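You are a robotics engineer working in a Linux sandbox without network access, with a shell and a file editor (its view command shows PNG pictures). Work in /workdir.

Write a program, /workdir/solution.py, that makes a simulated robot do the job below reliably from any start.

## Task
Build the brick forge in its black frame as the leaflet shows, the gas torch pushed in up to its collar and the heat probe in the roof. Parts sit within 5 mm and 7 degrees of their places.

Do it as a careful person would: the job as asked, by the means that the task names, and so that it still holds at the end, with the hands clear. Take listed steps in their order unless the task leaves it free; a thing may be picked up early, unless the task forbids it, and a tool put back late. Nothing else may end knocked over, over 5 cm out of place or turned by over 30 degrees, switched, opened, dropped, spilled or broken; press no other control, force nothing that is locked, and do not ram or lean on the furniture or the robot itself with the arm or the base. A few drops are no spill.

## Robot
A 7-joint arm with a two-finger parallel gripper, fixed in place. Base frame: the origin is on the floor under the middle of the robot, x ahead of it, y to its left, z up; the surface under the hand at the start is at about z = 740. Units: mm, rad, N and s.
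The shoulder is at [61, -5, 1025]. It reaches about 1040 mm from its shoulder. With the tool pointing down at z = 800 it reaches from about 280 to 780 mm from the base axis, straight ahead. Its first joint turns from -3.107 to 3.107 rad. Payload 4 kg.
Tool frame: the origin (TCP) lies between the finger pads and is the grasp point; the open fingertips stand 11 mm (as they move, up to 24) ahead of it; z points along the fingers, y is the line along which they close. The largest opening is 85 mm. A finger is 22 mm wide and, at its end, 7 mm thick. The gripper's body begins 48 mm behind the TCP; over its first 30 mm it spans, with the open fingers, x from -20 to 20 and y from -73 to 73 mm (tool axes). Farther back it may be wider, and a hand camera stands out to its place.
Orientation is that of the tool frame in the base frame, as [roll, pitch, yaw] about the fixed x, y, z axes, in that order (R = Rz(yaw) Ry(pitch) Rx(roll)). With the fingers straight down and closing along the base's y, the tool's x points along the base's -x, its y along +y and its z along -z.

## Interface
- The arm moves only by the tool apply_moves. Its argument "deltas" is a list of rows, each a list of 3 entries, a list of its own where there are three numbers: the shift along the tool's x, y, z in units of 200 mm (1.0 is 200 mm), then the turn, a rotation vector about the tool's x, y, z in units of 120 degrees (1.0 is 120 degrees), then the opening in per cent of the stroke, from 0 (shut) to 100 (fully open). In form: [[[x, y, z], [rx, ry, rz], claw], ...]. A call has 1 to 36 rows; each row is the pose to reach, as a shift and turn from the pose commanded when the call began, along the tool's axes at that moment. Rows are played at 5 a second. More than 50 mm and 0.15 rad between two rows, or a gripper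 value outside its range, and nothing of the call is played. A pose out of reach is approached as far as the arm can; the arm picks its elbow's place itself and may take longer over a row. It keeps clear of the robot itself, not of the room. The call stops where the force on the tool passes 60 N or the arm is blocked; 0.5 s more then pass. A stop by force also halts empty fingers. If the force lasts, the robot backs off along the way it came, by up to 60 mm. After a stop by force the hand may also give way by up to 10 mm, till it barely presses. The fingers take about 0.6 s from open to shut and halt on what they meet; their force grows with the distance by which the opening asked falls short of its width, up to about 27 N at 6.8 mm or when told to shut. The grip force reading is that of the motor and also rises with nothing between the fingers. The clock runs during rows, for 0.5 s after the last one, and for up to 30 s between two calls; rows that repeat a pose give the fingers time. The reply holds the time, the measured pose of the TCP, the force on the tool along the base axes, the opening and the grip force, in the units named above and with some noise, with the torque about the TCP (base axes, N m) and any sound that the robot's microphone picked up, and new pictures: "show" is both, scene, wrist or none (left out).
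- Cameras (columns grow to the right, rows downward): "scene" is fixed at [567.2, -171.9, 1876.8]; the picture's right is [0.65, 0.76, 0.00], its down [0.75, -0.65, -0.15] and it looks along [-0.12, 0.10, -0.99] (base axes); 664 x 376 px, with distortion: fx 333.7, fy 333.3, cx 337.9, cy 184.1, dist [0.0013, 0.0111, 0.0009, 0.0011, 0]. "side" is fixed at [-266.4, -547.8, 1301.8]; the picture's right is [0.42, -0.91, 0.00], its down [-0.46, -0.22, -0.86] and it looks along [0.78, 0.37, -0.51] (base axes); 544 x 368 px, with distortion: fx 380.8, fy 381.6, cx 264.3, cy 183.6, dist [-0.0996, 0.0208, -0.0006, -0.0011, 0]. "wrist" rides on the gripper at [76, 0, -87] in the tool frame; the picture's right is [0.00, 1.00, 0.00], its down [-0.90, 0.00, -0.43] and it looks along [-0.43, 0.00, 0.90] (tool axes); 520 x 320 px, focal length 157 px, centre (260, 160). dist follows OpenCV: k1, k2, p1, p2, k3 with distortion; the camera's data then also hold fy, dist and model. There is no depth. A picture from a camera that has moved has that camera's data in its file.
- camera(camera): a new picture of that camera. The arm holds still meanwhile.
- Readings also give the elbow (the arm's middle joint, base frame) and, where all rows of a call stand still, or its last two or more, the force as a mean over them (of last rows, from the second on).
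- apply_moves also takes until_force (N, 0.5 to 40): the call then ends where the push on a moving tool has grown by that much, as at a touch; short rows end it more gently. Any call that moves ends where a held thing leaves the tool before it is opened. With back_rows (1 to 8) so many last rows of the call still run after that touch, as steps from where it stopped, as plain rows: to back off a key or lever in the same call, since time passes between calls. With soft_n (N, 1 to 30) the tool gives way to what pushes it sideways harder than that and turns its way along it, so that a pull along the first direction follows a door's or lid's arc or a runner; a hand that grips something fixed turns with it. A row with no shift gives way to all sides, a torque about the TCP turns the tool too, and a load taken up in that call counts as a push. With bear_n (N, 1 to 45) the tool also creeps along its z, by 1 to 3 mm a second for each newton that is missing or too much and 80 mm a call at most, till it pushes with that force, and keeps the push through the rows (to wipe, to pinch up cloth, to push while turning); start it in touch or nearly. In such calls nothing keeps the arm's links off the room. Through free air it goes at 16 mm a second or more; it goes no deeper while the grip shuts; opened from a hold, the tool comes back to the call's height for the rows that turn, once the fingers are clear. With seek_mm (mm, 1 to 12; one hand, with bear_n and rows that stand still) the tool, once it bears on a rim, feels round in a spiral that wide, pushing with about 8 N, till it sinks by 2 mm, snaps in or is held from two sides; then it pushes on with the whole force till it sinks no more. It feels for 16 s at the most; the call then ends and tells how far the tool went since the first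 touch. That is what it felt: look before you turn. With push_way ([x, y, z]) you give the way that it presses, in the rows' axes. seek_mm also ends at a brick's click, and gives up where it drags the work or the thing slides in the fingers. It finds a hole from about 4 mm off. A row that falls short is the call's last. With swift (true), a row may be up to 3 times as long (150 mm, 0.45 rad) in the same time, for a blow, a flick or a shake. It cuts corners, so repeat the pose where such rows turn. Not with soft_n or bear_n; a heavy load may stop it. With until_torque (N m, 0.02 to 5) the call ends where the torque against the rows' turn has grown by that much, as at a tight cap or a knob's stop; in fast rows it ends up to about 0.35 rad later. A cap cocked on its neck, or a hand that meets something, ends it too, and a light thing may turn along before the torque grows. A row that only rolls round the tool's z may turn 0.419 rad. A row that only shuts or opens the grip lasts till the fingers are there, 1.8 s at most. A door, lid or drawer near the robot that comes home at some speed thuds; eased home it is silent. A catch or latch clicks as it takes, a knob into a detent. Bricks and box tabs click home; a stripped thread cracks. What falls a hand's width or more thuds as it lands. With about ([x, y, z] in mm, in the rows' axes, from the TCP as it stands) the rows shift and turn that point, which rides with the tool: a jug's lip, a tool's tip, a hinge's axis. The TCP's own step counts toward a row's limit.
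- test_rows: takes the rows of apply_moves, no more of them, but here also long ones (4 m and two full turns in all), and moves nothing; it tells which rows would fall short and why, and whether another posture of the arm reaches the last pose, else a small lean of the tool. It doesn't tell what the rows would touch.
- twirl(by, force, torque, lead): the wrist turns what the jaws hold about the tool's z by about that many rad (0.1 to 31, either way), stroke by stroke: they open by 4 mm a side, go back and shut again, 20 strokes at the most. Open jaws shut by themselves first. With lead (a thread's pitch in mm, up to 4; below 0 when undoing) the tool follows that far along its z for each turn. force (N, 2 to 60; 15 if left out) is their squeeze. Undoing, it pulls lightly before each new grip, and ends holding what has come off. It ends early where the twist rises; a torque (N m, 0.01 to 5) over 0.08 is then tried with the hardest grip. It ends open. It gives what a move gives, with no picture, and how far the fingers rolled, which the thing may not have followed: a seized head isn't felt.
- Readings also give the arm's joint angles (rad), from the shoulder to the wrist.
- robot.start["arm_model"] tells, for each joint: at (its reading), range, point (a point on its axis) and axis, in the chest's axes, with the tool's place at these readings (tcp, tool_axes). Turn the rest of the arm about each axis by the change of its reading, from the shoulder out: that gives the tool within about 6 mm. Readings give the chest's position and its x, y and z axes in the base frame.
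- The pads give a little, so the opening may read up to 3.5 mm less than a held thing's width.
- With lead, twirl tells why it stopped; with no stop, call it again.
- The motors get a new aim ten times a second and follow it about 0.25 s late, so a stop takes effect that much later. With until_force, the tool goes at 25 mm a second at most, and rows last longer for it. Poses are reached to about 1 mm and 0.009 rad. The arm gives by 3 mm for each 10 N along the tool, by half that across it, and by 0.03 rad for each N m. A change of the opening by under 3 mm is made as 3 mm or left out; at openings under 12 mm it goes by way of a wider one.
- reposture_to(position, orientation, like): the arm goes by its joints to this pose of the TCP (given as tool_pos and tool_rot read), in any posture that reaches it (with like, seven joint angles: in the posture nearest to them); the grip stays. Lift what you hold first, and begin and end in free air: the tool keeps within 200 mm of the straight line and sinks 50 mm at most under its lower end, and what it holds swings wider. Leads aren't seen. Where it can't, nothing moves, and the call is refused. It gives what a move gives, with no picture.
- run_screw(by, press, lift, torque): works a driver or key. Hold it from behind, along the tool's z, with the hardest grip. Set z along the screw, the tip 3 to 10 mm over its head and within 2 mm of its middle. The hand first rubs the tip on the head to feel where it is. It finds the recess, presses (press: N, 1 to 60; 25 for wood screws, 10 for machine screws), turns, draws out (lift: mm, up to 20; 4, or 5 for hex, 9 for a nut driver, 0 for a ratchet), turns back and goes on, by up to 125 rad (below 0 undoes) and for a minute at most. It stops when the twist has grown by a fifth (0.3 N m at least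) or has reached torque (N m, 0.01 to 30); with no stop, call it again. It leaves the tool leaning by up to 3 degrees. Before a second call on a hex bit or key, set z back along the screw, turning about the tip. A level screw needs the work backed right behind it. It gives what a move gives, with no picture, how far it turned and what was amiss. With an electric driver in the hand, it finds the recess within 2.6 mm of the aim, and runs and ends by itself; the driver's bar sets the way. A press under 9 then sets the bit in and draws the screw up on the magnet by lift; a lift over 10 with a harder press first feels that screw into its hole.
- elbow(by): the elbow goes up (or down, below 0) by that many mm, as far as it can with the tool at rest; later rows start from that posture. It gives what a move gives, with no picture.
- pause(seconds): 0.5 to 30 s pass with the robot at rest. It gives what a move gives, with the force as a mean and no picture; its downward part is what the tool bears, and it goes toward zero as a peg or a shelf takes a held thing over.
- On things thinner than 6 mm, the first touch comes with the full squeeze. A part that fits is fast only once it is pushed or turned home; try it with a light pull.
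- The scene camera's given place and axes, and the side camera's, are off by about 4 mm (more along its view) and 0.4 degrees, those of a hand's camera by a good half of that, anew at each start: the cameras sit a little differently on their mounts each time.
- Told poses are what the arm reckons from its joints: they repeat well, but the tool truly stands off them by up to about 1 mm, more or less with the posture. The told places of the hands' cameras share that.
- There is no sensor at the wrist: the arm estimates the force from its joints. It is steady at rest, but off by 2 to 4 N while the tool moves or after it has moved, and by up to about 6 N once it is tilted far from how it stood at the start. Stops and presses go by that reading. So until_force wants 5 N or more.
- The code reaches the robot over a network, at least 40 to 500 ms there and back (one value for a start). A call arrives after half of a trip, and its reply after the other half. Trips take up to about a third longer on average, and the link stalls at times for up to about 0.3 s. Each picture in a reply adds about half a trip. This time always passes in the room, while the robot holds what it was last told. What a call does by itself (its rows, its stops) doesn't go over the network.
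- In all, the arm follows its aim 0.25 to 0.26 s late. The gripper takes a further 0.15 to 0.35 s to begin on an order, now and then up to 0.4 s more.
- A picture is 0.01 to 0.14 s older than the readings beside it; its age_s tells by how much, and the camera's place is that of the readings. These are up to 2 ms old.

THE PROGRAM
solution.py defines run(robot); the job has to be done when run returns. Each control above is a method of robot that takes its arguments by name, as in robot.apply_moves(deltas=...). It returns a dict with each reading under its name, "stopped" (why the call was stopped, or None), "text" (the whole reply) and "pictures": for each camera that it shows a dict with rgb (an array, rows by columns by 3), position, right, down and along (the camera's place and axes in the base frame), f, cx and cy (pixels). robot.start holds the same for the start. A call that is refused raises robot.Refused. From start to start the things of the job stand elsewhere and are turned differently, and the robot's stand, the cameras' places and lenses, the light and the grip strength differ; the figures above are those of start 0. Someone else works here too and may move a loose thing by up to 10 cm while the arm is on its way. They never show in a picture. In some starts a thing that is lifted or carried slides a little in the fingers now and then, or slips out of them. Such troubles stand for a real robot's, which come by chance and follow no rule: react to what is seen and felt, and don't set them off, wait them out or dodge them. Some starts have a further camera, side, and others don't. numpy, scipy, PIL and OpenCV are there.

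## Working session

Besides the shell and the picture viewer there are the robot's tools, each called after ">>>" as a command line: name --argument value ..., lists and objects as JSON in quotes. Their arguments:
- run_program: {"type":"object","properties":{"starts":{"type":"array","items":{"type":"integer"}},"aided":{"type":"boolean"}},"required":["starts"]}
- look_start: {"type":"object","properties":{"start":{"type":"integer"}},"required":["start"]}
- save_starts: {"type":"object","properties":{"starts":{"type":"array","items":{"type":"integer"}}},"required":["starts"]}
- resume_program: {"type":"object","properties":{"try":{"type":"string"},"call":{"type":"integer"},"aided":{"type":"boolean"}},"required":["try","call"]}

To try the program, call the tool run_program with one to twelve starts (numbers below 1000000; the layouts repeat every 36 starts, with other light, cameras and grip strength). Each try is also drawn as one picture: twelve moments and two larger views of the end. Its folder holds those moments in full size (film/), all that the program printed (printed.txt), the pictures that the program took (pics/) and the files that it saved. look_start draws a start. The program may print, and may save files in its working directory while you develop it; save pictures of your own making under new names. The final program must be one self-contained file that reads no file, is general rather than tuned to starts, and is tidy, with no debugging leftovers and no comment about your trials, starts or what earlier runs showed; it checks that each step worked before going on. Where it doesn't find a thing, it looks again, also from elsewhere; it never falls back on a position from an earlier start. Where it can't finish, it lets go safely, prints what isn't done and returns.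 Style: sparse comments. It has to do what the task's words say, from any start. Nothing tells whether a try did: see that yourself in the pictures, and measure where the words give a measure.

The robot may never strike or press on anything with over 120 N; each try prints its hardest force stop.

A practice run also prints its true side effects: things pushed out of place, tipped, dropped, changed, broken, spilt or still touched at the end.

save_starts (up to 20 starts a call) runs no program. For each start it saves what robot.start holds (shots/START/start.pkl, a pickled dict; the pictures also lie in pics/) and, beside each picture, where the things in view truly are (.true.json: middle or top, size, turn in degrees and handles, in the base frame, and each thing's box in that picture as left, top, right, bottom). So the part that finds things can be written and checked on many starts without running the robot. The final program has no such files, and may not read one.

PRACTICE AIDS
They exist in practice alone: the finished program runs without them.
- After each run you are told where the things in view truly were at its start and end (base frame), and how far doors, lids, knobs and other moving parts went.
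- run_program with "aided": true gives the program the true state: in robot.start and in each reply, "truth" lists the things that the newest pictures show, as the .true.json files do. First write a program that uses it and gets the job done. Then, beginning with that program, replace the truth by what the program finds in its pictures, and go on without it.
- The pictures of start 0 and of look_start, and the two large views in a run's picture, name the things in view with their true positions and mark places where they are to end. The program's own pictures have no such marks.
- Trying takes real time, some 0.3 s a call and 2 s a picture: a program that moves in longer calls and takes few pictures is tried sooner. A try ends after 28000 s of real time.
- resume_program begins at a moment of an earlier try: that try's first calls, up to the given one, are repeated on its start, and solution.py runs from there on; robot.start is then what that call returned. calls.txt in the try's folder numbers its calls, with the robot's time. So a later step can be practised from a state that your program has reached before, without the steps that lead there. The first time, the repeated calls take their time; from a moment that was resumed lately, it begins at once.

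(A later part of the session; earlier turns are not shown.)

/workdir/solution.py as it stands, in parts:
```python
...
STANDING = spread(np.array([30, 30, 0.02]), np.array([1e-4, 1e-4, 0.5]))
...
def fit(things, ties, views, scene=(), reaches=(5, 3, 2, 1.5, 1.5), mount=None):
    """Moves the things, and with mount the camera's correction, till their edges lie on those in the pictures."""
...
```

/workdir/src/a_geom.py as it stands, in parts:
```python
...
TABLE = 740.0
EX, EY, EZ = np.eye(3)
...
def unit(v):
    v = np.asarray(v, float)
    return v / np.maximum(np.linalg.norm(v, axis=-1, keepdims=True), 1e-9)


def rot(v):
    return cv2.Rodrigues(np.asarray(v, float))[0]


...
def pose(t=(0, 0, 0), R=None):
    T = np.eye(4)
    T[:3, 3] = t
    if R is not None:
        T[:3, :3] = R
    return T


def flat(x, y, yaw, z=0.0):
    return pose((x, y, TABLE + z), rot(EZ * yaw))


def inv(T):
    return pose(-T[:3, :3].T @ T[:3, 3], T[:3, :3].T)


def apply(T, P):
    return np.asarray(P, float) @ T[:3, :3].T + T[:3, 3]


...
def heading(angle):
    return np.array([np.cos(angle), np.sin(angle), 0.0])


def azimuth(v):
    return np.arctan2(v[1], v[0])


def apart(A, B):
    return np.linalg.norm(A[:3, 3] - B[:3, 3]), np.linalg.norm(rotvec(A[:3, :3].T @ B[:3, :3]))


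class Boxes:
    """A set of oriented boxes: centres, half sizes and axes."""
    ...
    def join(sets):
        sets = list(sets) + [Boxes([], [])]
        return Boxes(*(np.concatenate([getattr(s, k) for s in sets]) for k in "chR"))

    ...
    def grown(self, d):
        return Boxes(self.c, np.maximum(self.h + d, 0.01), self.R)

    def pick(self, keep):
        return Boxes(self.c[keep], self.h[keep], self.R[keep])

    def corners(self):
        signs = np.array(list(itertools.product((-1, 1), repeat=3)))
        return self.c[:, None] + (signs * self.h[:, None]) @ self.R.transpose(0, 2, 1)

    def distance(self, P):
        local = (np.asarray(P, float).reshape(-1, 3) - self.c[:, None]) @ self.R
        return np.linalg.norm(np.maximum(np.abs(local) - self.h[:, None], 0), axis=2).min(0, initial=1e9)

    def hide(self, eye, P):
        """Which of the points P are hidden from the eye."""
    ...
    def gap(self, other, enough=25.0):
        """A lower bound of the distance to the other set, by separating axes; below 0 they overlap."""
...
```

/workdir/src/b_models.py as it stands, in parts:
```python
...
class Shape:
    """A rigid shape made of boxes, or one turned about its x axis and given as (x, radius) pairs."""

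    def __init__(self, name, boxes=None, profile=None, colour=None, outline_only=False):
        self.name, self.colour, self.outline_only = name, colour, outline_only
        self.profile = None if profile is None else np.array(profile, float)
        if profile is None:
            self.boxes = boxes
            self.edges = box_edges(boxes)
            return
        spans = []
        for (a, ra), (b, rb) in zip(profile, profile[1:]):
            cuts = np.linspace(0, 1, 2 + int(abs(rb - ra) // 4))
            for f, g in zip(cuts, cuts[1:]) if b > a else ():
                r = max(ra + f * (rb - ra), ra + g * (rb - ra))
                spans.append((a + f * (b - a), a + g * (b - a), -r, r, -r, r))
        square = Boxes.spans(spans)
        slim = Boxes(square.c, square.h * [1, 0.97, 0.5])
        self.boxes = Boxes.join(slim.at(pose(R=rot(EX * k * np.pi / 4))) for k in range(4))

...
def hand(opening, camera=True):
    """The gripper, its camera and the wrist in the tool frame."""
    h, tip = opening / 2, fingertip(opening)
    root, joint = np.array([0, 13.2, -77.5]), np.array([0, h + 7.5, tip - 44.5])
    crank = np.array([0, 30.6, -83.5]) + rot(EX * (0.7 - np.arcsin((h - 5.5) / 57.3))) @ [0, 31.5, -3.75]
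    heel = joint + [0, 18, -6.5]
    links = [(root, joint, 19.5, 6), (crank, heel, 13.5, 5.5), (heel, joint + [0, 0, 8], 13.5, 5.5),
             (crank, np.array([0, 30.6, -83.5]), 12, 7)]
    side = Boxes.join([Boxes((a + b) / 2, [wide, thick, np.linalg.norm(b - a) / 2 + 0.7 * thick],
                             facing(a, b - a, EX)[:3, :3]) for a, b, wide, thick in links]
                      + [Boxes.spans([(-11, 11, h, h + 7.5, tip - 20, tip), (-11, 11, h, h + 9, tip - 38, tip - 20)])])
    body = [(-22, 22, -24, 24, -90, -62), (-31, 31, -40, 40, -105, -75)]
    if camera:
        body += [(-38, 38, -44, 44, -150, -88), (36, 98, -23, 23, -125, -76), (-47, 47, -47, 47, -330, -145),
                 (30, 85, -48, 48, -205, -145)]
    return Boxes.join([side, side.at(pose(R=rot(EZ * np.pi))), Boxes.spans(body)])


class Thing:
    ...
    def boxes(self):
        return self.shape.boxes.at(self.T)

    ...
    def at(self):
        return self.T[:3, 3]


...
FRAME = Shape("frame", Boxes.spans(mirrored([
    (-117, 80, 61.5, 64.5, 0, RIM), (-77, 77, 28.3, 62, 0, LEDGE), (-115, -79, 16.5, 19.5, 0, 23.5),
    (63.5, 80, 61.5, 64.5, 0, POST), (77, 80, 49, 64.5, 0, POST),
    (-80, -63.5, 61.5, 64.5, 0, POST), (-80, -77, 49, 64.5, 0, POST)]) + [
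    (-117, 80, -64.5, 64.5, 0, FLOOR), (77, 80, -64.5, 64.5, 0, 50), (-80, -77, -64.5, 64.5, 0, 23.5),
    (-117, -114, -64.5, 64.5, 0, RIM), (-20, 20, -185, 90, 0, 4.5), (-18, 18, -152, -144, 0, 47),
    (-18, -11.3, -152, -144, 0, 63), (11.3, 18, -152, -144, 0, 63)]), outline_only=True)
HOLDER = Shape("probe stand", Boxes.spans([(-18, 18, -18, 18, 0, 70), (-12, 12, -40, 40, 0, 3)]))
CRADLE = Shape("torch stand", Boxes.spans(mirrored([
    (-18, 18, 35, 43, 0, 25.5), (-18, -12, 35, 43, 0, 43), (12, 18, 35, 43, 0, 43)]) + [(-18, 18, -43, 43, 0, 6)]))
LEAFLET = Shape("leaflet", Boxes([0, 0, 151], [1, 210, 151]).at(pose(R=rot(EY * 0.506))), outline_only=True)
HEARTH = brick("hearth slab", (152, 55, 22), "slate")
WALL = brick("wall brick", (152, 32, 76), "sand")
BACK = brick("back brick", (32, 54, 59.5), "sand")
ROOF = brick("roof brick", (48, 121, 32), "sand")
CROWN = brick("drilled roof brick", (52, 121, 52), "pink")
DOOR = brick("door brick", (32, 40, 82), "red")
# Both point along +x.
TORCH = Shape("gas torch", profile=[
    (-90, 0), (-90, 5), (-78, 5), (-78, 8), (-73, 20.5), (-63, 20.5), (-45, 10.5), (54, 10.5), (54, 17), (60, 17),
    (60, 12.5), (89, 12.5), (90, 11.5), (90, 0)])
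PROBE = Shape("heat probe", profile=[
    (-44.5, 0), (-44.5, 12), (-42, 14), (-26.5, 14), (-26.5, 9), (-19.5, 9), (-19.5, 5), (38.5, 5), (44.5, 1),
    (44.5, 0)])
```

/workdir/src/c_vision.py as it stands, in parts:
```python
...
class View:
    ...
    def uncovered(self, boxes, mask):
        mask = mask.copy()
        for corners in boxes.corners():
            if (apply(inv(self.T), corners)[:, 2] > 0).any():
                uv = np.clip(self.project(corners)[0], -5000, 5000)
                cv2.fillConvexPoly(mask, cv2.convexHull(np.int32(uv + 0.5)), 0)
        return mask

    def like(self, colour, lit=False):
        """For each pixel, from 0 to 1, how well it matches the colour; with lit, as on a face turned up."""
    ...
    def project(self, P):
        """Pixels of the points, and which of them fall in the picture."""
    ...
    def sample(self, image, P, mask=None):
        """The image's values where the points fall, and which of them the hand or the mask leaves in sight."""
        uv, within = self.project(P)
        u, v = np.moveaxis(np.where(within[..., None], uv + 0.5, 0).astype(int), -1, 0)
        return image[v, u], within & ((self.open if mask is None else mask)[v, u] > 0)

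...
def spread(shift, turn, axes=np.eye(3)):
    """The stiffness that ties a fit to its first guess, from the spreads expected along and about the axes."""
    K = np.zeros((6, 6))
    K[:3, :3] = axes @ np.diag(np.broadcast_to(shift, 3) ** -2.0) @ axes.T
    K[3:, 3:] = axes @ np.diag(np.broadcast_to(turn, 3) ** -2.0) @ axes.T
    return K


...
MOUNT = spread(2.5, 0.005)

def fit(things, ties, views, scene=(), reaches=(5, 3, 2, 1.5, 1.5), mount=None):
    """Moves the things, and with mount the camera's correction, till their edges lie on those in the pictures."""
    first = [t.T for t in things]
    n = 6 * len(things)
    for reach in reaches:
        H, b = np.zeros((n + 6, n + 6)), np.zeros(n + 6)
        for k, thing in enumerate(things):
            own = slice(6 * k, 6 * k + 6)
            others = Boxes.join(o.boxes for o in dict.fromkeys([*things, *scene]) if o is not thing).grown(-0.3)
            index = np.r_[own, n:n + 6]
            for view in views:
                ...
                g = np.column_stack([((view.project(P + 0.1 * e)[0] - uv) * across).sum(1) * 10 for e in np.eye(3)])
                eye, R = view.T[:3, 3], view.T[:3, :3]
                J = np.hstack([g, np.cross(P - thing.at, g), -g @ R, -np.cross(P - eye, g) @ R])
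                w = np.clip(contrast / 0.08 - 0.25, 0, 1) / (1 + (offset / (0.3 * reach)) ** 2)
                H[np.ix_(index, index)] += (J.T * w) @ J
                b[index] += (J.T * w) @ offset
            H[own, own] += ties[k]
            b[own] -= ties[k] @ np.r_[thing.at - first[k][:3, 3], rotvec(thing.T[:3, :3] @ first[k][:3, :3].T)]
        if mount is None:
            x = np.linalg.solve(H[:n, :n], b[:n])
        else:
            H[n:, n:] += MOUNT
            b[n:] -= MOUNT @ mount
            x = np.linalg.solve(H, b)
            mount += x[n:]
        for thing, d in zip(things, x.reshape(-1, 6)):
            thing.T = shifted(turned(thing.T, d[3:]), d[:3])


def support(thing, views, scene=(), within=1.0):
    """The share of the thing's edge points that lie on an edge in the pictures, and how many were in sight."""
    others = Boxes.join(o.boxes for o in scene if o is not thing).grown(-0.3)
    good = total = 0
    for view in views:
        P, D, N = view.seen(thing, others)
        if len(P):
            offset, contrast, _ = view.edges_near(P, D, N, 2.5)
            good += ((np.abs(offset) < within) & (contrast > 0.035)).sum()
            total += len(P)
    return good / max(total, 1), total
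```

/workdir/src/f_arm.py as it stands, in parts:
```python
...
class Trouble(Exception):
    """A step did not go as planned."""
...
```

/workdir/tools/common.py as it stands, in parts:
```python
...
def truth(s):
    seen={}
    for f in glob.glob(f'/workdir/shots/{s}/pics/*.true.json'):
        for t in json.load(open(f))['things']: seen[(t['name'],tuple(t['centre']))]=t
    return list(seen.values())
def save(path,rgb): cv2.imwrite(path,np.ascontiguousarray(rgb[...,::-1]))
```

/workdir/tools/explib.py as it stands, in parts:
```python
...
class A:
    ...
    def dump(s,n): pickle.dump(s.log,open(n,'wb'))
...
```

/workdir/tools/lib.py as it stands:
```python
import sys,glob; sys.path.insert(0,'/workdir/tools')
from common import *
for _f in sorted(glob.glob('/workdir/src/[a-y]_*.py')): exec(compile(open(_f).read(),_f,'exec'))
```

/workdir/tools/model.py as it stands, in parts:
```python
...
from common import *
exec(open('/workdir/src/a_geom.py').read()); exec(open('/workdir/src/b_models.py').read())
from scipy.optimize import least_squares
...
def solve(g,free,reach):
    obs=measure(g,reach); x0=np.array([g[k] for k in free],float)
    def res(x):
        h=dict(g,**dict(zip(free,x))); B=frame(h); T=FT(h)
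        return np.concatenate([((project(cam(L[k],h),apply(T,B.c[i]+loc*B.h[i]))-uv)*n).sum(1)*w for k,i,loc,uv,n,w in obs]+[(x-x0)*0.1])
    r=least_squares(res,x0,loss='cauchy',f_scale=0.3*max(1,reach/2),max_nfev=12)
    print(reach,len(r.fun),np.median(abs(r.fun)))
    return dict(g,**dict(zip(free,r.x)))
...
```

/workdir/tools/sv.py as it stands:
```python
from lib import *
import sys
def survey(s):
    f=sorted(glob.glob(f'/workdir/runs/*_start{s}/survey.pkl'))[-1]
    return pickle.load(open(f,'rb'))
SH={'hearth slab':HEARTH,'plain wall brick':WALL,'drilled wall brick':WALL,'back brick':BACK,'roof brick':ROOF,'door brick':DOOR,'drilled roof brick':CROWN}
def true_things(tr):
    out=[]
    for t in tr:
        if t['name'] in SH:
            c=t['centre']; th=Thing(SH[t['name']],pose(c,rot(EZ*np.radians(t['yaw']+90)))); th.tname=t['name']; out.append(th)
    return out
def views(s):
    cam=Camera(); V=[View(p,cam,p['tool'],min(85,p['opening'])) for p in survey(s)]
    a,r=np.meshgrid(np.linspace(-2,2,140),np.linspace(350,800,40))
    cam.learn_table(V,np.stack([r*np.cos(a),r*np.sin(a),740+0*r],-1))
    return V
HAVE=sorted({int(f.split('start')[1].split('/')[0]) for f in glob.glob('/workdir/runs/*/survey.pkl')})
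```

View /tmp/a.png

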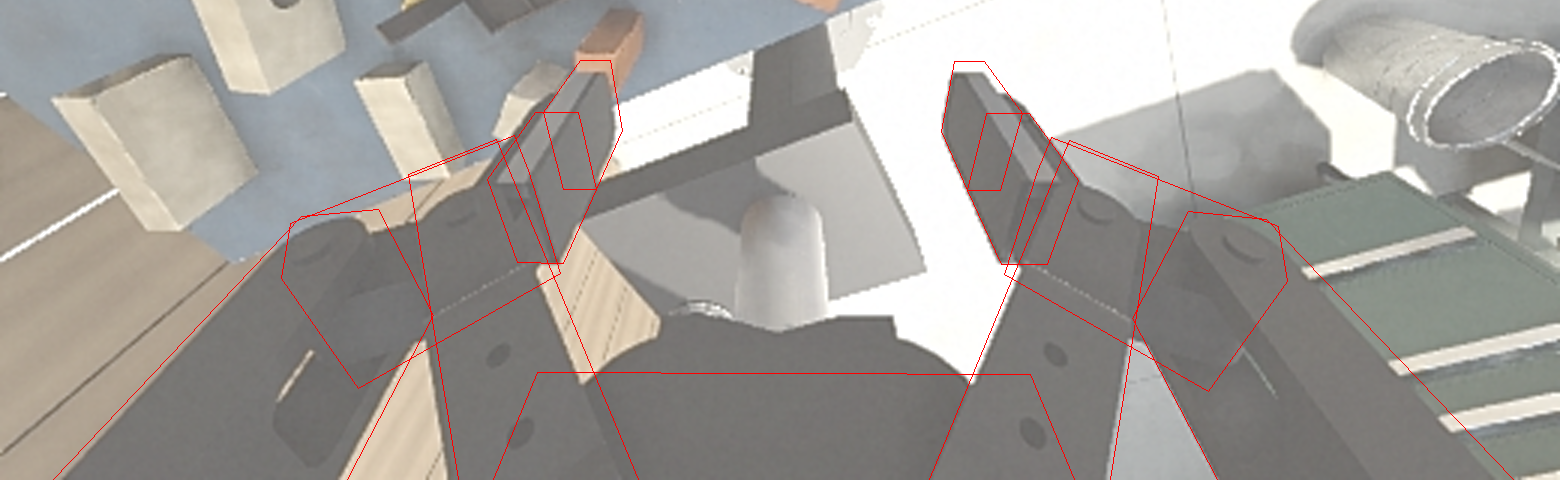

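```bash
cd /workdir; sed -i 's/body = \[(-22, 22, -24, 24, -90, -62), (-31, 31, -40, 40, -105, -75)\]/body = [(-37, 37, -20, 20, -90, -63), (-35, 35, -40, 40, -105, -72)]/' src/b_models.py
python3 - <<'E'
s=open('/workdir/src/b_models.py').read()
s=s.replace('''(11.3, 18, -152, -144, 0, 63)]), outline_only=True)''','''(11.3, 18, -152, -144, 0, 63)]), colour="iron", outline_only=True)''')
s=s.replace('''(-12, 12, -40, 40, 0, 3)]))''','''(-12, 12, -40, 40, 0, 3)]), colour="wood")''')
s=s.replace('''[(-18, 18, -43, 43, 0, 6)]))''','''[(-18, 18, -43, 43, 0, 6)]),
    colour="wood")''')
open('/workdir/src/b_models.py','w').write(s)
E
cat > src/e_detect.py <<'E'


# ---------------------------------------------------------------- finding things

CELL = 3.0


def grid(T, half):
    x, y = np.meshgrid(*(np.arange(-int(h / CELL), int(h / CELL) + 1) * CELL for h in half), indexing="ij")
    return apply(T, np.dstack([x, y, 0 * x]))


def find_table(views):
    """The table top's pose, x away from the robot, and its half sizes."""
    P = grid(flat(300, 0, 0), (900, 1200))[::2, ::2]
    votes = sum(ok * (v - 0.3) for v, ok in (view.sample(view.like("table"), P) for view in views))
    mask = cv2.morphologyEx(np.uint8(votes > 0.2), cv2.MORPH_OPEN, np.ones((3, 3)))
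    count, labels, stats, _ = cv2.connectedComponentsWithStats(mask)
    if count < 2:
        raise Trouble("no table in sight")
    area = stats[1:, cv2.CC_STAT_AREA]
    large = np.isin(labels, 1 + np.nonzero(area > 0.1 * area.max())[0])
    centre, size, angle = cv2.minAreaRect(np.float32(P[large][:, :2]))
    yaw = np.radians(angle) + (size[0] > size[1]) * np.pi / 2
    return flat(*centre, yaw + np.pi * (np.dot(heading(yaw)[:2], centre) < 0)), np.sort(size) / 2


class Finder:
    """Finds things on a patch of the table in several views, leaving out what known things hide."""

    def __init__(self, views, T, half, known):
        self.views, self.T, self.P = views, T, grid(T, half)
        self.known, self.masks, self.pixels = [], [v.open for v in views], {}
        self.taken = np.zeros(self.P.shape[:2], bool)
        for thing in known:
            self.add(thing)

    def add(self, thing):
        self.known.append(thing)
        if thing.shape is not FRAME:
            self.masks = [v.uncovered(thing.boxes.grown(1.0), m) for v, m in zip(self.views, self.masks)]
        near = np.linalg.norm(self.P[..., :2] - thing.at[:2], axis=2) < 260
        self.taken[near] |= thing.boxes.distance(self.P[near] + 3 * EZ) == 0
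        return thing

    def layer(self, k, image, z):
        if (k, z) not in self.pixels:
            uv, within = self.views[k].project(self.P + z * EZ)
            self.pixels[k, z] = np.float32(np.where(within[..., None], uv, -9))
        uv = self.pixels[k, z]
        return cv2.remap(image, uv, None, cv2.INTER_LINEAR), cv2.remap(self.masks[k], uv, None, cv2.INTER_NEAREST) > 0

    def columns(self, colour, top, levels=(), lit=True):
        """Where the views show the colour at the top height and at all lower levels; and how many views tell."""
        total = weight = 0
        for k, view in enumerate(self.views):
            value, ok = self.layer(k, view.like(colour, lit), top)
            value = np.where(ok, value, 1)
            w = ok / (1 + len(levels))
            for z in levels:
                lower, ok = self.layer(k, np.maximum(view.like(colour), 0.6 - view.like("table")), z)
                value, w = np.where(ok, np.minimum(value, lower), value), w + ok / (1 + len(levels))
            w = w ** 2 * (1.6 - value)
            total, weight = total + w * value, weight + w
        return np.float32(total / (weight + 0.08)), weight

    def match(self, image, boxes, turn=np.pi, count=3):
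        """The best places for the boxes' footprint on the image, as (score, pose)."""
        reach = np.linalg.norm(boxes.corners()[..., :2], axis=2).max() + 9
        K = grid(np.eye(4), (reach, reach))
        d = boxes.grown(-1.5).distance(K + 2 * EZ).reshape(K.shape[:2])
        inside, ring = np.clip(1 - d / 3, 0, 1), (d > 3) & (d < 10)
        kernel = np.float32(inside / inside.sum() - 0.8 * ring / ring.sum())
        best, angle = np.full(image.shape, -1, np.float32), np.zeros(image.shape)
        for yaw in np.arange(0, turn, min(0.13, 5.5 / reach)):
            M = cv2.getRotationMatrix2D((len(K) // 2,) * 2, np.degrees(yaw), 1)
            score = cv2.filter2D(image, -1, cv2.warpAffine(kernel, M, kernel.shape), borderType=cv2.BORDER_CONSTANT)
            angle[score > best] = yaw
            best = np.maximum(best, score)
        found = []
        for _ in range(count):
            i = np.unravel_index(best.argmax(), best.shape)
            found.append((best[i], pose(self.P[i], self.T[:3, :3] @ rot(EZ * angle[i]))))
            best[np.linalg.norm(self.P - self.P[i], axis=2) < 0.6 * reach] = -1
        return found

    def standing(self, shape, R=np.eye(3), count=3):
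        """Candidates for a brick that rests on the table in the attitude R."""
        height = 2 * np.abs(R @ shape.boxes.h[0])[2]
        rest = pose(EZ * height / 2, R)
        image = self.columns(shape.colour, height - 1, (2, height / 2))[0] * ~self.taken
        return [(score, Thing(shape, T @ rest)) for score, T in self.match(image, shape.boxes.at(rest), count=count)]

    def fixture(self, shape, top, levels=(), turn=np.pi):
        image = self.columns(shape.colour, top, levels, lit=False)[0] * ~self.taken
        score, T = self.match(image, shape.boxes.pick(shape.boxes.h[:, 2] > 2), turn, 1)[0]
        return score, Thing(shape, T)
E
cd tools; cat > det1.py <<'E'
from sv import *
import time
for s in HAVE:
    t0=time.time(); V=views(s); T,half=find_table(V); F=Finder(V,T,half,[])
    tr=true_things(truth(s)); out=[]
    for sh,n in ((WALL,2),(CROWN,1),(DOOR,2),(ROOF,2),(BACK,1),(HEARTH,1)):
        c=F.standing(sh,count=n+1); o=''
        for sc,th in c[:n]:
            g=min((x for x in tr if x.shape is sh),key=lambda x:apart(x.T,th.T)[0]); e0=apart(g.T,th.T)[0]
            fit([th],[STANDING],V,F.known,(3,2,1.5)); F.add(th)
            a=apart(g.T,th.T); o+=f'{sc:.2f}:{e0:.0f}/{a[0]:.0f}/{np.degrees(min(a[1],np.pi-a[1])):.0f} '
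        out.append(o+f'({c[n][0]:.2f})')
    sc,fr=F.fixture(FRAME,8,turn=2*np.pi)
    print(s,' | '.join(out),'frame %.2f'%sc,apply(inv(T),fr.at)[:2].round(),np.degrees(azimuth((inv(T)@fr.T)[:,0])).round(),half.round(),'%.1fs'%(time.time()-t0))
E
python3 det1.py
```

```text
0 0.80:4/2/0 0.73:4/3/1 (0.48) | 0.76:5/4/0 (0.40) | 0.73:2/3/1 0.70:3/3/1 (0.32) | 0.83:3/3/0 0.76:2/3/2 (0.44) | 0.76:4/3/1 (0.34) | 0.61:3/3/1 (0.36) frame 0.54 [-99.  21.] 3.0 [339. 597.] 3.9s
1 0.77:1/0/0 0.73:1/1/1 (0.46) | 0.69:1/1/0 (0.36) | 0.69:1/1/0 0.69:1/1/1 (0.31) | 0.82:2/1/0 0.79:3/1/1 (0.44) | 0.58:2/1/1 (0.33) | 0.78:1/1/0 (0.43) frame 0.60 [-108.   21.] 2.0 [345. 597.] 4.0s
2 0.81:4/4/0 0.71:5/4/1 (0.48) | 0.72:7/6/0 (0.39) | 0.67:6/6/2 0.63:4/4/0 (0.34) | 0.78:7/6/0 0.76:4/5/0 (0.45) | 0.74:5/5/1 (0.40) | 0.82:5/5/0 (0.42) frame 0.65 [-102.   21.] 0.0 [345. 594.] 4.0s
3 0.70:3/2/0 0.67:3/2/0 (0.51) | 0.77:2/2/0 (0.41) | 0.75:2/1/0 0.72:1/1/1 (0.39) | 0.82:0/2/0 0.80:2/1/1 (0.44) | 0.74:2/2/1 (0.37) | 0.71:2/1/1 (0.39) frame 0.55 [-108.   18.] 2.0 [349. 595.] 4.0s
4 0.78:2/1/0 0.78:3/1/0 (0.47) | 0.74:1/1/0 (0.37) | 0.64:2/1/0 0.56:3/0/0 (0.36) | 0.81:1/0/0 0.75:3/1/0 (0.44) | 0.62:0/0/0 (0.38) | 0.84:0/1/0 (0.45) frame 0.55 [-108.   18.] 2.0 [345. 594.] 3.9s
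10 0.75:3/3/0 0.65:1/2/0 (0.44) | 0.71:8/7/0 (0.38) | 0.69:6/6/2 0.68:7/5/1 (0.34) | 0.82:2/3/0 0.64:6/5/1 (0.43) | 0.67:4/4/2 (0.31) | 0.73:3/4/0 (0.42) frame 0.58 [-93.  24.] -3.0 [348. 594.] 3.8s
12 0.75:2/2/0 0.62:10/8/1 (0.44) | 0.71:7/6/1 (0.36) | 0.56:3/3/2 0.33:524/522/61 (0.31) | 0.80:2/3/0 0.80:5/4/0 (0.43) | 0.66:2/2/1 (0.40) | 0.68:6/6/2 (0.33) frame 0.55 [-105.   24.] 2.0 [342. 590.] 3.6s
13 0.72:7/7/1 0.61:3/3/1 (0.45) | 0.76:2/2/0 (0.40) | 0.64:5/3/0 0.60:3/3/0 (0.35) | 0.77:2/3/0 0.76:3/3/1 (0.41) | 0.75:4/4/2 (0.37) | 0.83:4/3/0 (0.44) frame 0.53 [-111.   27.] 3.0 [347. 598.] 3.9s
14 0.76:3/3/0 0.74:8/3/0 (0.45) | 0.75:1/1/0 (0.40) | 0.69:1/1/1 0.63:0/1/1 (0.33) | 0.80:0/1/0 0.71:4/5/0 (0.43) | 0.75:4/3/2 (0.33) | 0.79:2/3/1 (0.41) frame 0.60 [-105.   21.] 0.0 [345. 591.] 4.2s
19 0.80:1/1/1 0.73:2/2/0 (0.60) | 0.81:1/1/0 (0.42) | 0.73:1/1/0 0.63:1/1/2 (0.35) | 0.82:2/2/1 0.78:2/2/1 (0.44) | 0.70:1/1/3 (0.33) | 0.74:2/1/0 (0.44) frame 0.52 [-108.   15.] 2.0 [345. 597.] 4.1s
22 0.75:2/2/0 0.74:2/1/0 (0.47) | 0.73:2/1/0 (0.38) | 0.70:1/2/5 0.70:1/1/3 (0.32) | 0.82:0/2/0 0.82:0/1/0 (0.44) | 0.67:1/1/2 (0.35) | 0.77:2/2/1 (0.40) frame 0.52 [-102.   21.] 0.0 [345. 597.] 4.3s
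24 0.75:5/4/0 0.67:4/3/1 (0.44) | 0.73:2/2/0 (0.41) | 0.70:5/2/1 0.70:3/1/1 (0.38) | 0.85:1/2/0 0.82:2/2/0 (0.45) | 0.70:1/1/1 (0.40) | 0.73:4/3/1 (0.39) frame 0.60 [-108.   21.] 2.0 [348. 597.] 4.0s
29 0.66:3/2/0 0.61:2/2/1 (0.40) | 0.79:2/2/0 (0.42) | 0.73:5/4/1 0.69:0/1/2 (0.34) | 0.76:3/3/0 0.71:5/5/2 (0.41) | 0.60:4/2/1 (0.39) | 0.70:2/2/2 (0.37) frame 0.66 [-105.   15.] 0.0 [348. 603.] 3.8s
31 0.78:3/3/1 0.77:1/2/1 (0.47) | 0.74:6/3/1 (0.39) | 0.70:4/3/1 0.57:4/3/2 (0.39) | 0.78:2/2/0 0.75:4/3/1 (0.42) | 0.75:1/2/1 (0.40) | 0.66:4/3/0 (0.43) frame 0.55 [-108.   21.] 2.0 [348. 594.] 3.9s
34 0.77:4/4/1 0.66:3/3/1 (0.46) | 0.74:4/3/0 (0.40) | 0.71:6/4/1 0.64:2/2/1 (0.32) | 0.82:1/2/0 0.79:4/3/0 (0.45) | 0.76:3/3/0 (0.33) | 0.74:2/2/0 (0.46) frame 0.63 [-105.   24.] 2.0 [348. 594.] 3.9s
```

```bash
cd /workdir; python3 - <<'E'
s=open('/workdir/src/c_vision.py').read()
s=s.replace("mount=None):","calibrate=False):").replace('''"""Moves the things, and with mount the camera's correction, till their edges lie on those in the pictures."""
''','''"""Moves the things, and with calibrate the camera, till their edges lie on those in the pictures."""
    mount = views[0].camera.mount
''').replace('''        if mount is None:
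            x = np.linalg.solve(H[:n, :n], b[:n])
        else:
            H[n:, n:] += MOUNT
            b[n:] -= MOUNT @ mount
            x = np.linalg.solve(H, b)
            mount += x[n:]
''','''        if calibrate:
            H[n:, n:] += MOUNT
            b[n:] -= MOUNT @ mount
            x = np.linalg.solve(H, b)
            mount += x[n:]
        else:
            x = np.linalg.solve(H[:n, :n], b[:n])
''')
open('/workdir/src/c_vision.py','w').write(s)
E
cd tools; cat > det1.py <<'E'
from sv import *
import time
for s in HAVE:
    t0=time.time(); V=views(s); T,half=find_table(V); F=Finder(V,T,half,[])
    tr=true_things(truth(s)); out=[]
    sc,fr=F.fixture(FRAME,8,turn=2*np.pi); fit([fr],[STANDING],V,[],(3,2)); F.add(fr)
    for sh,n in ((WALL,2),(CROWN,1),(DOOR,2),(ROOF,2),(BACK,1),(HEARTH,1)):
        c=F.standing(sh,count=n+1); o=''
        for sc,th in c[:n]:
            fit([th],[STANDING],V,F.known,(3,2)); F.add(th)
    t1=time.time()
    fit(F.known,[STANDING]*len(F.known),V,[],(3,2,2,1.5,1.5),True)
    e=[]
    for th in F.known[1:]:
        g=min((x for x in tr if x.shape is th.shape),key=lambda x:apart(x.T,th.T)[0]); a=apart(g.T,th.T)
        e.append(f'{a[0]:.1f}/{np.degrees(min(a[1],np.pi-a[1])):.1f}/{support(th,V,F.known)[0]:.2f}')
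    print(s,*e,V[0].camera.mount[:3].round(1),(V[0].camera.mount[3:]*1000).round(),'%.1f %.1f'%(t1-t0,time.time()-t1))
E
python3 det1.py
```

```text
0 1.3/0.0/0.97 1.4/0.3/0.91 1.3/0.3/0.99 0.5/0.4/0.97 1.0/0.2/0.93 0.1/0.3/0.72 1.2/0.4/0.90 0.9/0.3/0.94 0.7/0.1/0.95 [-1.8 -1.2  0.1] [ 1. -2.  1.] 4.1 0.6
1 0.9/0.1/0.97 0.0/0.2/0.92 0.5/0.3/0.95 0.3/0.8/0.98 0.2/1.2/0.98 0.9/0.2/0.98 0.7/0.6/0.85 0.9/0.7/0.96 1.0/0.2/0.89 [-0.2 -1.5 -2.8] [-4.  3. -1.] 4.0 0.7
2 0.9/0.0/0.98 0.8/0.4/0.91 0.6/0.5/0.97 0.6/1.2/0.95 0.9/0.4/0.95 0.7/0.3/0.93 0.6/0.1/0.95 0.7/1.0/0.96 0.3/0.2/0.80 [ 0.  -2.1 -1.7] [ 7.  2. -4.] 4.0 0.7
3 2.0/0.4/0.97 1.3/0.4/0.92 0.9/0.2/0.96 0.8/0.2/0.96 0.6/0.6/0.96 1.3/0.2/0.93 1.3/0.1/0.92 1.6/0.6/0.89 0.7/0.5/0.91 [-2.1 -1.7  0.3] [-0.  3. -2.] 4.0 0.6
4 1.3/0.3/0.96 1.0/0.5/0.95 1.3/0.3/0.98 1.1/1.0/0.94 0.9/0.0/0.98 1.0/0.3/0.86 1.3/0.3/0.85 0.8/0.1/0.98 0.5/0.2/0.88 [-0.1  0.  -0.4] [ 2. -0.  2.] 3.8 0.6
10 0.4/0.1/0.93 0.3/0.5/0.96 0.6/0.1/0.97 0.8/1.9/1.00 1.0/1.7/0.98 0.7/0.4/0.89 0.7/0.1/0.85 0.6/0.4/0.93 0.6/0.1/0.90 [ 4.5  0.7 -3.6] [-1.  1. -1.] 3.9 0.6
12 1.8/0.5/0.98 2.8/0.4/0.94 4.0/0.4/0.96 2.8/1.1/0.94 536.0/60.2/0.10 2.0/0.4/0.91 1.7/0.5/0.80 1.9/1.3/0.90 2.9/0.0/0.91 [ 1.1 -1.5 -8.4] [ 2. -2. -3.] 3.7 0.6
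13 1.3/0.1/0.97 0.7/0.8/0.95 0.8/0.1/0.96 0.9/0.1/0.99 0.6/0.7/0.96 1.2/0.2/0.91 0.3/0.5/0.95 1.3/1.0/0.95 1.2/0.2/0.88 [ 0.   1.1 -2.1] [-2. -3. -2.] 3.7 0.6
14 2.1/0.1/0.98 2.9/0.1/0.97 1.8/0.1/0.96 1.9/1.2/0.96 2.0/1.4/0.98 1.0/0.3/0.94 1.7/0.5/0.94 1.8/0.3/0.97 2.2/0.2/0.92 [ 0.1  0.1 -3.9] [ 4. -0.  1.] 3.8 0.6
19 0.9/0.5/0.94 2.0/0.4/0.93 1.4/0.0/0.94 1.5/1.0/0.96 1.7/2.7/0.90 0.9/0.5/0.93 1.6/0.6/0.92 1.3/1.4/0.90 1.3/0.0/0.83 [ 1.5 -0.7  0.8] [-2. -2.  4.] 3.9 0.6
22 0.3/0.4/0.92 0.4/0.1/0.90 1.0/0.0/0.91 1.1/2.2/0.85 0.3/2.4/0.96 0.7/0.3/0.96 1.0/0.3/0.92 0.9/0.8/0.87 1.2/0.2/0.94 [-1.3  1.  -2.5] [ 3.  3. -2.] 3.9 0.6
24 0.5/0.2/1.00 0.4/0.4/0.96 1.1/0.2/0.95 0.8/0.9/0.97 1.4/0.4/0.97 1.1/0.1/0.81 1.1/0.4/0.89 1.6/0.5/0.96 0.3/0.5/0.92 [ 3.4 -0.2  1.2] [ 2. -2.  2.] 4.0 0.6
29 1.7/0.2/0.95 1.5/0.2/0.97 1.5/0.3/0.96 0.7/0.1/1.00 1.4/0.1/0.97 0.9/0.5/0.90 1.5/0.2/0.99 1.6/0.7/0.94 1.4/1.0/0.89 [-0.1 -1.9  0.7] [4. 5. 0.] 3.8 0.6
31 4.9/0.5/0.97 2.3/0.3/0.94 3.0/0.2/0.97 3.8/1.6/0.93 3.3/1.9/0.94 1.6/0.4/0.96 4.0/0.8/0.90 2.3/0.7/0.96 3.5/0.6/0.95 [-1.6 -2.4 -3.2] [-0.  5. -3.] 3.8 0.6
34 1.4/0.5/0.97 1.4/0.3/0.92 0.9/0.0/0.98 1.0/0.4/0.96 0.5/1.7/0.97 0.4/0.5/0.84 1.0/0.1/0.91 0.7/1.4/0.84 0.4/0.1/0.95 [ 0.4 -0.6 -2.5] [1. 5. 3.] 3.8 0.6
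```

```bash
cd /workdir/tools; cat > det2.py <<'E'
from sv import *
s=12
V=views(s); T,half=find_table(V); F=Finder(V,T,half,[])
im,w=F.columns('red',81,(2,41))
a=np.hstack([im*255,w*60]).clip(0,255).astype(np.uint8)[::-1,::-1]
ims=[np.uint8(v.rgb) for v in V]
save('/tmp/a.png',np.vstack([np.hstack(ims[:3]),np.hstack(ims[3:]+[np.dstack([cv2.resize(a,(520,320))]*3)])]))
print(F.standing(DOOR))
print([ (c[0],c[1].at) for c in F.standing(DOOR)])
E
python3 det2.py | tail -1
```

```text
[(np.float32(0.5553985), array([ 380.52943725, -371.06657252,  781.        ])), (np.float32(0.32753888), array([ 906.61688245, -392.27977596,  781.        ])), (np.float32(0.31017172), array([ 968.13517242, -347.73204875,  781.        ]))]
```

View /tmp/a.png

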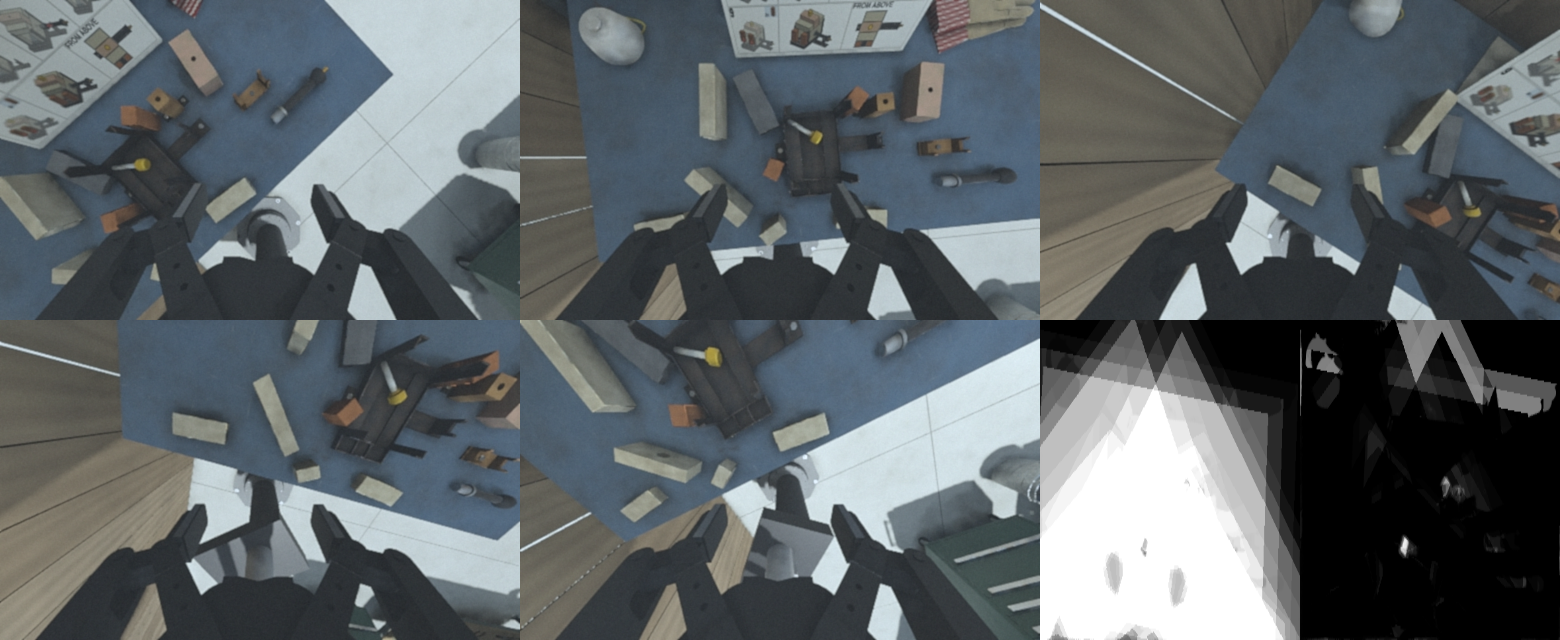

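```bash
cd /workdir; python3 - <<'E'
s=open('/workdir/src/e_detect.py').read()
a=s.index('class Finder')
s=s[:a]+'''class Finder:
    """Finds things on a patch of the table in several views, leaving out what known things explain."""

    def __init__(self, views, T, half, known):
        self.views, self.T, self.P = views, T, grid(T, half)
        self.known, self.masks, self.pixels = [], [v.open for v in views], {}
        self.taken = np.zeros(self.P.shape[:2], bool)
        for thing in known:
            self.add(thing)

    def add(self, thing):
        self.known.append(thing)
        for k, view in enumerate(self.views):
            rest = view.uncovered(thing.boxes.grown(1.5), self.masks[k])
            if thing.shape.colour:
                unlike = cv2.dilate(view.like(thing.shape.colour), np.ones((2, 2))) < 0.15
                rest |= self.masks[k] & unlike
            self.masks[k] = rest
        near = np.linalg.norm(self.P[..., :2] - thing.at[:2], axis=2) < 260
        self.taken[near] |= thing.boxes.distance(self.P[near] + 3 * EZ) == 0
        return thing

    def layer(self, k, image, z):
        if (k, z) not in self.pixels:
            uv, within = self.views[k].project(self.P + z * EZ)
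            self.pixels[k, z] = np.float32(np.where(within[..., None], uv, -9))
        uv = self.pixels[k, z]
        return cv2.remap(image, uv, None, cv2.INTER_LINEAR), cv2.remap(self.masks[k], uv, None, cv2.INTER_NEAREST) > 0

    def columns(self, colour, top, levels=(), lit=True):
        """From 0 to 1, where the views agree on the colour at the top height and at all lower levels."""
        total = weight = 0
        for k, view in enumerate(self.views):
            value, counts = self.layer(k, view.like(colour, lit), top)
            for z in levels:
                lower, ok = self.layer(k, np.maximum(view.like(colour), 0.6 - view.like("table")), z)
                value = np.where(ok, np.minimum(value, lower), value)
            w = counts * (1.6 - value)
            total, weight = total + w * value, weight + w
        return np.float32(total / (weight + 0.1))

    def match(self, image, boxes, turns=(0, np.pi), count=1):
        """The best places for the boxes' footprint on the image, as (score, pose)."""
        reach = np.linalg.norm(boxes.corners()[..., :2], axis=2).max() + 9
        K = grid(np.eye(4), (reach, reach))
        d = boxes.grown(-1.5).distance(K + 2 * EZ).reshape(K.shape[:2])
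        inside, ring = np.clip(1 - d / 3, 0, 1), (d > 3) & (d < 10)
        kernel = np.float32(inside / inside.sum() - 0.8 * ring / ring.sum())
        best, angle = np.full(image.shape, -1, np.float32), np.zeros(image.shape)
        for yaw in np.arange(*turns, min(0.13, 5.5 / reach)):
            M = cv2.getRotationMatrix2D((len(K) // 2,) * 2, np.degrees(yaw), 1)
            score = cv2.filter2D(image, -1, cv2.warpAffine(kernel, M, kernel.shape), borderType=cv2.BORDER_CONSTANT)
            angle[score > best] = yaw
            best = np.maximum(best, score)
        found = []
        for _ in range(count):
            i = np.unravel_index(best.argmax(), best.shape)
            found.append((best[i], pose(self.P[i], self.T[:3, :3] @ rot(EZ * angle[i]))))
            best[np.linalg.norm(self.P - self.P[i], axis=2) < 0.6 * reach] = -1
        return found

    def settle(self, thing, tie=STANDING):
        fit([thing], [tie], self.views, self.known, (3, 2, 1.5))
        return support(thing, self.views, self.known)

    def fixture(self, shape, footprint, top, levels=(), turns=(0, np.pi), colour=None):
        image = self.columns(colour or shape.colour, top, levels, lit=False) * ~self.taken
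        score, T = self.match(image, footprint, turns)[0]
        if score < 0.25:
            return None
        thing = Thing(shape, T)
        self.settle(thing, spread(np.array([4, 4, 0.02]), np.array([1e-4, 1e-4, 0.05])))
        return self.add(thing)

    def bricks(self, shape, count, R=np.eye(3)):
        """Up to count bricks that rest on the table in the attitude R."""
        height = 2 * np.abs(R @ shape.boxes.h[0])[2]
        rest = pose(EZ * height / 2, R)
        image = self.columns(shape.colour, height - 1, (2, height / 2)) * ~self.taken
        found = []
        for score, T in self.match(image, shape.boxes.at(rest), count=count + 2):
            thing = Thing(shape, T @ rest)
            if score > 0.35 and len(found) < count and self.settle(thing) > 0.62 and self.room_for(thing):
                found.append(self.add(thing))
        return found

    def room_for(self, thing):
        return thing.boxes.gap(Boxes.join(t.boxes for t in self.known)) > -5

    def marks(self, shape, poses):
        """How well the colours along a turned shape's axis match the views, for each of the poses."""
        total = 0
        for colour, xs, side, weight in shape.marks:
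            P = np.array([apply(T, np.outer(xs, EX)) for T in poses])
            P = np.concatenate([P + side * s * poses[:, None, :3, 1] for s in {1, -1 if side else 1}], 1)
            seen = [v.sample(v.like(colour), P, mask) for v, mask in zip(self.views, self.masks)]
            value, count = sum((v * ok).sum(1) for v, ok in seen), sum(ok.sum(1) for _, ok in seen)
            total = total + weight * (value + 0.2 * len(xs)) / (count + 0.5 * len(xs))
        return total

    def turned_part(self, shape):
        """The torch or the probe, in any attitude: first its bright end, then the way it points."""
        colour, xs = shape.marks[0][:2]
        disc = Boxes([0, 0, 0], [11, 11, 9])
        ends = [(score, T[:3, 3] + z * EZ) for z in (13, 22, 31, 40, 52, 66, 85)
                for score, T in self.match(self.columns(colour, z, lit=False), disc, (0, 0.1), 3)]
        slopes = [*np.arange(-0.6, 0.61, 0.1), -1.0, -1.5]
        ways = [heading(a) * np.cos(b) + EZ * np.sin(b) for a in np.arange(0, 6.28, 0.07) for b in slopes]
        turns = np.array([np.column_stack([w, unit(np.cross(EZ, w)), unit(np.cross(w, np.cross(EZ, w)))]) for w in ways])
        x, r = shape.profile.T
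        tries = []
        for _, p in sorted(ends, key=lambda e: -e[0])[:8]:
            poses = np.array([pose(p - R[:, 0] * np.mean(xs), R) for R in turns])
            low = (poses[:, 2, 3:] + poses[:, 2, :1] * x - poses[:, 2, 2:3] * r).min(1)
            poses = poses[low > TABLE - 7]
            if len(poses):
                scores = self.marks(shape, poses)
                tries.append((scores.max(), Thing(shape, poses[scores.argmax()])))
        tries = [(score + self.settle(thing, spread(5.0, 0.1)), thing)
                 for score, thing in sorted(tries, key=lambda t: -t[0])[:3] if score > 0.45]
        score, thing = max(tries, key=lambda t: t[0], default=(0, None))
        self.score = score
        return [self.add(thing)] if score > 1.0 else []

    def leftovers(self):
        """Whatever else lies on the table, as rough boxes."""
        total = weight = 0
        for k, view in enumerate(self.views):
            for z in (2, 13):
                value, ok = self.layer(k, view.like("table"), z)
                total, weight = total + value * ok, weight + ok
        mask = np.uint8((total < 0.12 * weight) & (weight >= 3) & ~self.taken)
        count, labels = cv2.connectedComponents(cv2.morphologyEx(mask, cv2.MORPH_OPEN, np.ones((8, 8))))
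        found = []
        for k in range(1, count):
            centre, size, angle = cv2.minAreaRect(np.float32(self.P[labels == k][:, :2]))
            white = self.columns("steel", 13, lit=False)[labels == k].mean() > 0.4
            height = 70 if white else 36
            shape = Shape("clutter", Boxes([0, 0, height / 2], [size[0] / 2 + 2, size[1] / 2 + 2, height / 2]))
            found.append(Thing(shape, flat(*centre, np.radians(angle))))
        return found


def hole_depth(wall, views, scene):
    """How much darker than around it the views show the middle of the wall's sides."""
    others = Boxes.join(t.boxes for t in scene if t is not wall)
    circle = np.array([(np.cos(a), 0, np.sin(a)) for a in np.arange(12) * np.pi / 6])
    total = weight = 0
    for view in views:
        eye = apply(inv(wall.T), view.T[:3, 3])
        face = EY * np.sign(eye[1]) * 16
        facing_share = abs(unit(eye - face)[1]) - 0.1
        P = apply(wall.T, face + np.concatenate([4 * circle, 9 * circle, 22 * circle]))
        tone, ok = view.sample(view.tone, P)
        if facing_share > 0 and abs(eye[1]) > 16 and ok.all() and not others.hide(view.T[:3, 3], P).any():
            d = np.abs(tone[:24] - np.median(tone[24:], 0))[:, :2].sum(1).mean()
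            total, weight = total + d * facing_share, weight + facing_share
    return total / max(weight, 1e-6), weight
'''
open('/workdir/src/e_detect.py','w').write(s)
s=open('/workdir/src/c_vision.py').read()
s=s.replace('''    """The share of the thing's edge points that lie on an edge in the pictures, and how many were in sight."""''','''    """The share of the thing's edge points that lie on an edge in the pictures."""''').replace("return good / max(total, 1), total","return good / (total + 5)")
open('/workdir/src/c_vision.py','w').write(s)
s=open('/workdir/src/b_models.py').read()
s=s.replace('''profile=None, colour=None, outline_only=False):
        self.name, self.colour, self.outline_only = name, colour, outline_only''','''profile=None, colour=None, marks=(), outline_only=False):
        self.name, self.colour, self.marks, self.outline_only = name, colour, marks, outline_only''')
s=s.replace('''(90, 11.5), (90, 0)])''','''(90, 11.5), (90, 0)], marks=[
    ("steel", (66, 75, 84), 0, 0.45), ("iron", range(-70, 50, 8), 0, 0.4), ("brass", (-84,), 0, 0.25),
    ("iron", range(-35, 50, 12), 22, -0.2)])''').replace('''    (44.5, 0)])''','''    (44.5, 0)], marks=[("yellow", (-39, -31), 0, 0.5), ("steel", range(-12, 40, 7), 0, 0.5)])''')
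s=s.replace("# Both point along +x.","# Both point along +x. Marks: a colour, where along the axis and how far beside it, and its weight.")
open('/workdir/src/b_models.py','w').write(s)
E
cd tools; cat >> sv.py <<'E'
def overlay(v,things,z=1.5,col=(255,0,0)):
    im=cv2.resize(np.uint8(v.rgb),None,fx=z,fy=z,interpolation=cv2.INTER_CUBIC)
    for t in things:
        P=v.seen(t,Boxes.join(o.boxes for o in things if o is not t).grown(-.3))[0]
        if len(P):
            uv=np.int32((v.project(P)[0]+.5)*z); im[uv[:,1],uv[:,0]]=col
            if z>=2: im[uv[:,1]-1,uv[:,0]]=col; im[uv[:,1],uv[:,0]-1]=col
    return im
E
cat > det1.py <<'E'
from sv import *
import time
def detect(V):
    T,half=find_table(V); F=Finder(V,T,half,[])
    F.fixture(LEAFLET,Boxes([7,0,0],[7,210,5]),3,turns=(-0.5,0.5),colour='steel')
    F.fixture(FRAME,FRAME.boxes,8,turns=(0,2*np.pi))
    for sh,n in ((WALL,2),(CROWN,1),(ROOF,2),(HEARTH,1)): F.bricks(sh,n)
    fit(F.known[1:],[STANDING]*len(F.known),V,F.known,(3,2,2,1.5),True)
    F=Finder(V,T,half,F.known)
    for sh,n in ((DOOR,2),(BACK,1)): F.bricks(sh,n)
    F.fixture(HOLDER,HOLDER.boxes.pick([0]),69,(10,35))
    sc=[]
    for sh in (PROBE,TORCH): F.turned_part(sh); sc.append(F.score)
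    F.fixture(CRADLE,CRADLE.boxes,8)
    return T,half,F,sc
if __name__=='__main__':
  for s in [int(a) for a in sys.argv[1:]] or HAVE:
    t0=time.time(); V=views(s); T,half,F,sc=detect(V); L=F.leftovers()
    tr=true_things(truth(s)); e=[]
    for g in tr:
        c=[apart(x.T,g.T)[0] for x in F.known if x.shape is g.shape]; e.append(min(c,default=999))
    for t in truth(s):
        if t['name'] in ('gas torch','heat probe'):
            c=[x for x in F.known if x.name==t['name']]; e.append(np.linalg.norm(c[0].at-t['centre']) if c else 999)
    hd={min(tr,key=lambda g:apart(g.T,w.T)[0]).tname[0]:np.round(hole_depth(w,V,F.known),2).tolist() for w in F.known if w.shape is WALL}
    rel=lambda sh:[(*apply(inv(T),x.at)[:2].round().astype(int).tolist(),round(np.degrees(azimuth((inv(T)@x.T)[:,0])))) for x in F.known if x.shape is sh]
    print(s,np.round(e).astype(int),np.round(sc,2),hd['d'],hd['p'],*rel(LEAFLET),*rel(HOLDER),*rel(CRADLE),len(L),'%.1f'%(time.time()-t0))
    pickle.dump((T,half,[(x.name,x.T,x.shape.boxes.h[0]) for x in F.known+L],V[0].camera.mount,V[0].camera.table),open(f'/tmp/det{s}.pkl','wb'))
    if len(sys.argv)>1: save('/tmp/a.png',np.vstack([np.hstack([overlay(V[i],F.known+L) for i in r]) for r in ((0,1),(2,3))]))
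E
python3 det1.py
```

```text
0 [  1   1   2   1   1   1 724   1   2 999   2] [1.67 0.88] [0.14, 0.01] [0.03, 0.6] (151, -38, 0) (-10, -129, 0) (-118, -297, 0) 6 7.4
1 [1 0 1 1 1 0 1 0 1 2 2] [1.83 1.53] [0.72, 0.98] [0.03, 0.3] (108, -33, -1) (-21, -136, 0) 1 7.5
2 [0 1 1 1 1 1 1 1 1 4 2] [1.88 1.48] [0.53, 1.23] [0.03, 0.12] (118, -35, 1) (-14, -134, 0) 7 7.3
3 [1 2 1 2 1 1 1 1 1 2 3] [1.75 1.72] [0.64, 0.32] [0.04, 1.01] (132, -26, 0) (-24, -132, 0) (-133, -300, 0) 1 7.3
4 [0 1 1 1 1 1 1 1 1 2 2] [1.76 1.68] [0.61, 0.97] [0.05, 1.72] (128, 50, -4) (-21, -136, 0) (-131, -302, 0) 2 6.9Traceback (most recent call last):
  File "/workdir/tools/det1.py", line 27, in <module>
    print(s,np.round(e).astype(int),np.round(sc,2),hd['d'],hd['p'],*rel(LEAFLET),*rel(HOLDER),*rel(CRADLE),len(L),'%.1f'%(time.time()-t0))
                                                           ~~^^^^^
KeyError: 'p'
```

```bash
cd /workdir/tools; sed -i "s/hd\['d'\],hd\['p'\]/hd.get('d'),hd.get('p')/" det1.py; python3 det1.py 0
```

```text
0 [  1   1   2   1   1   1 724   1   2 999   2] [1.67 0.88] [0.14, 0.01] [0.03, 0.6] (151, -38, 0) (-10, -129, 0) (-118, -297, 0) 6 7.1
```

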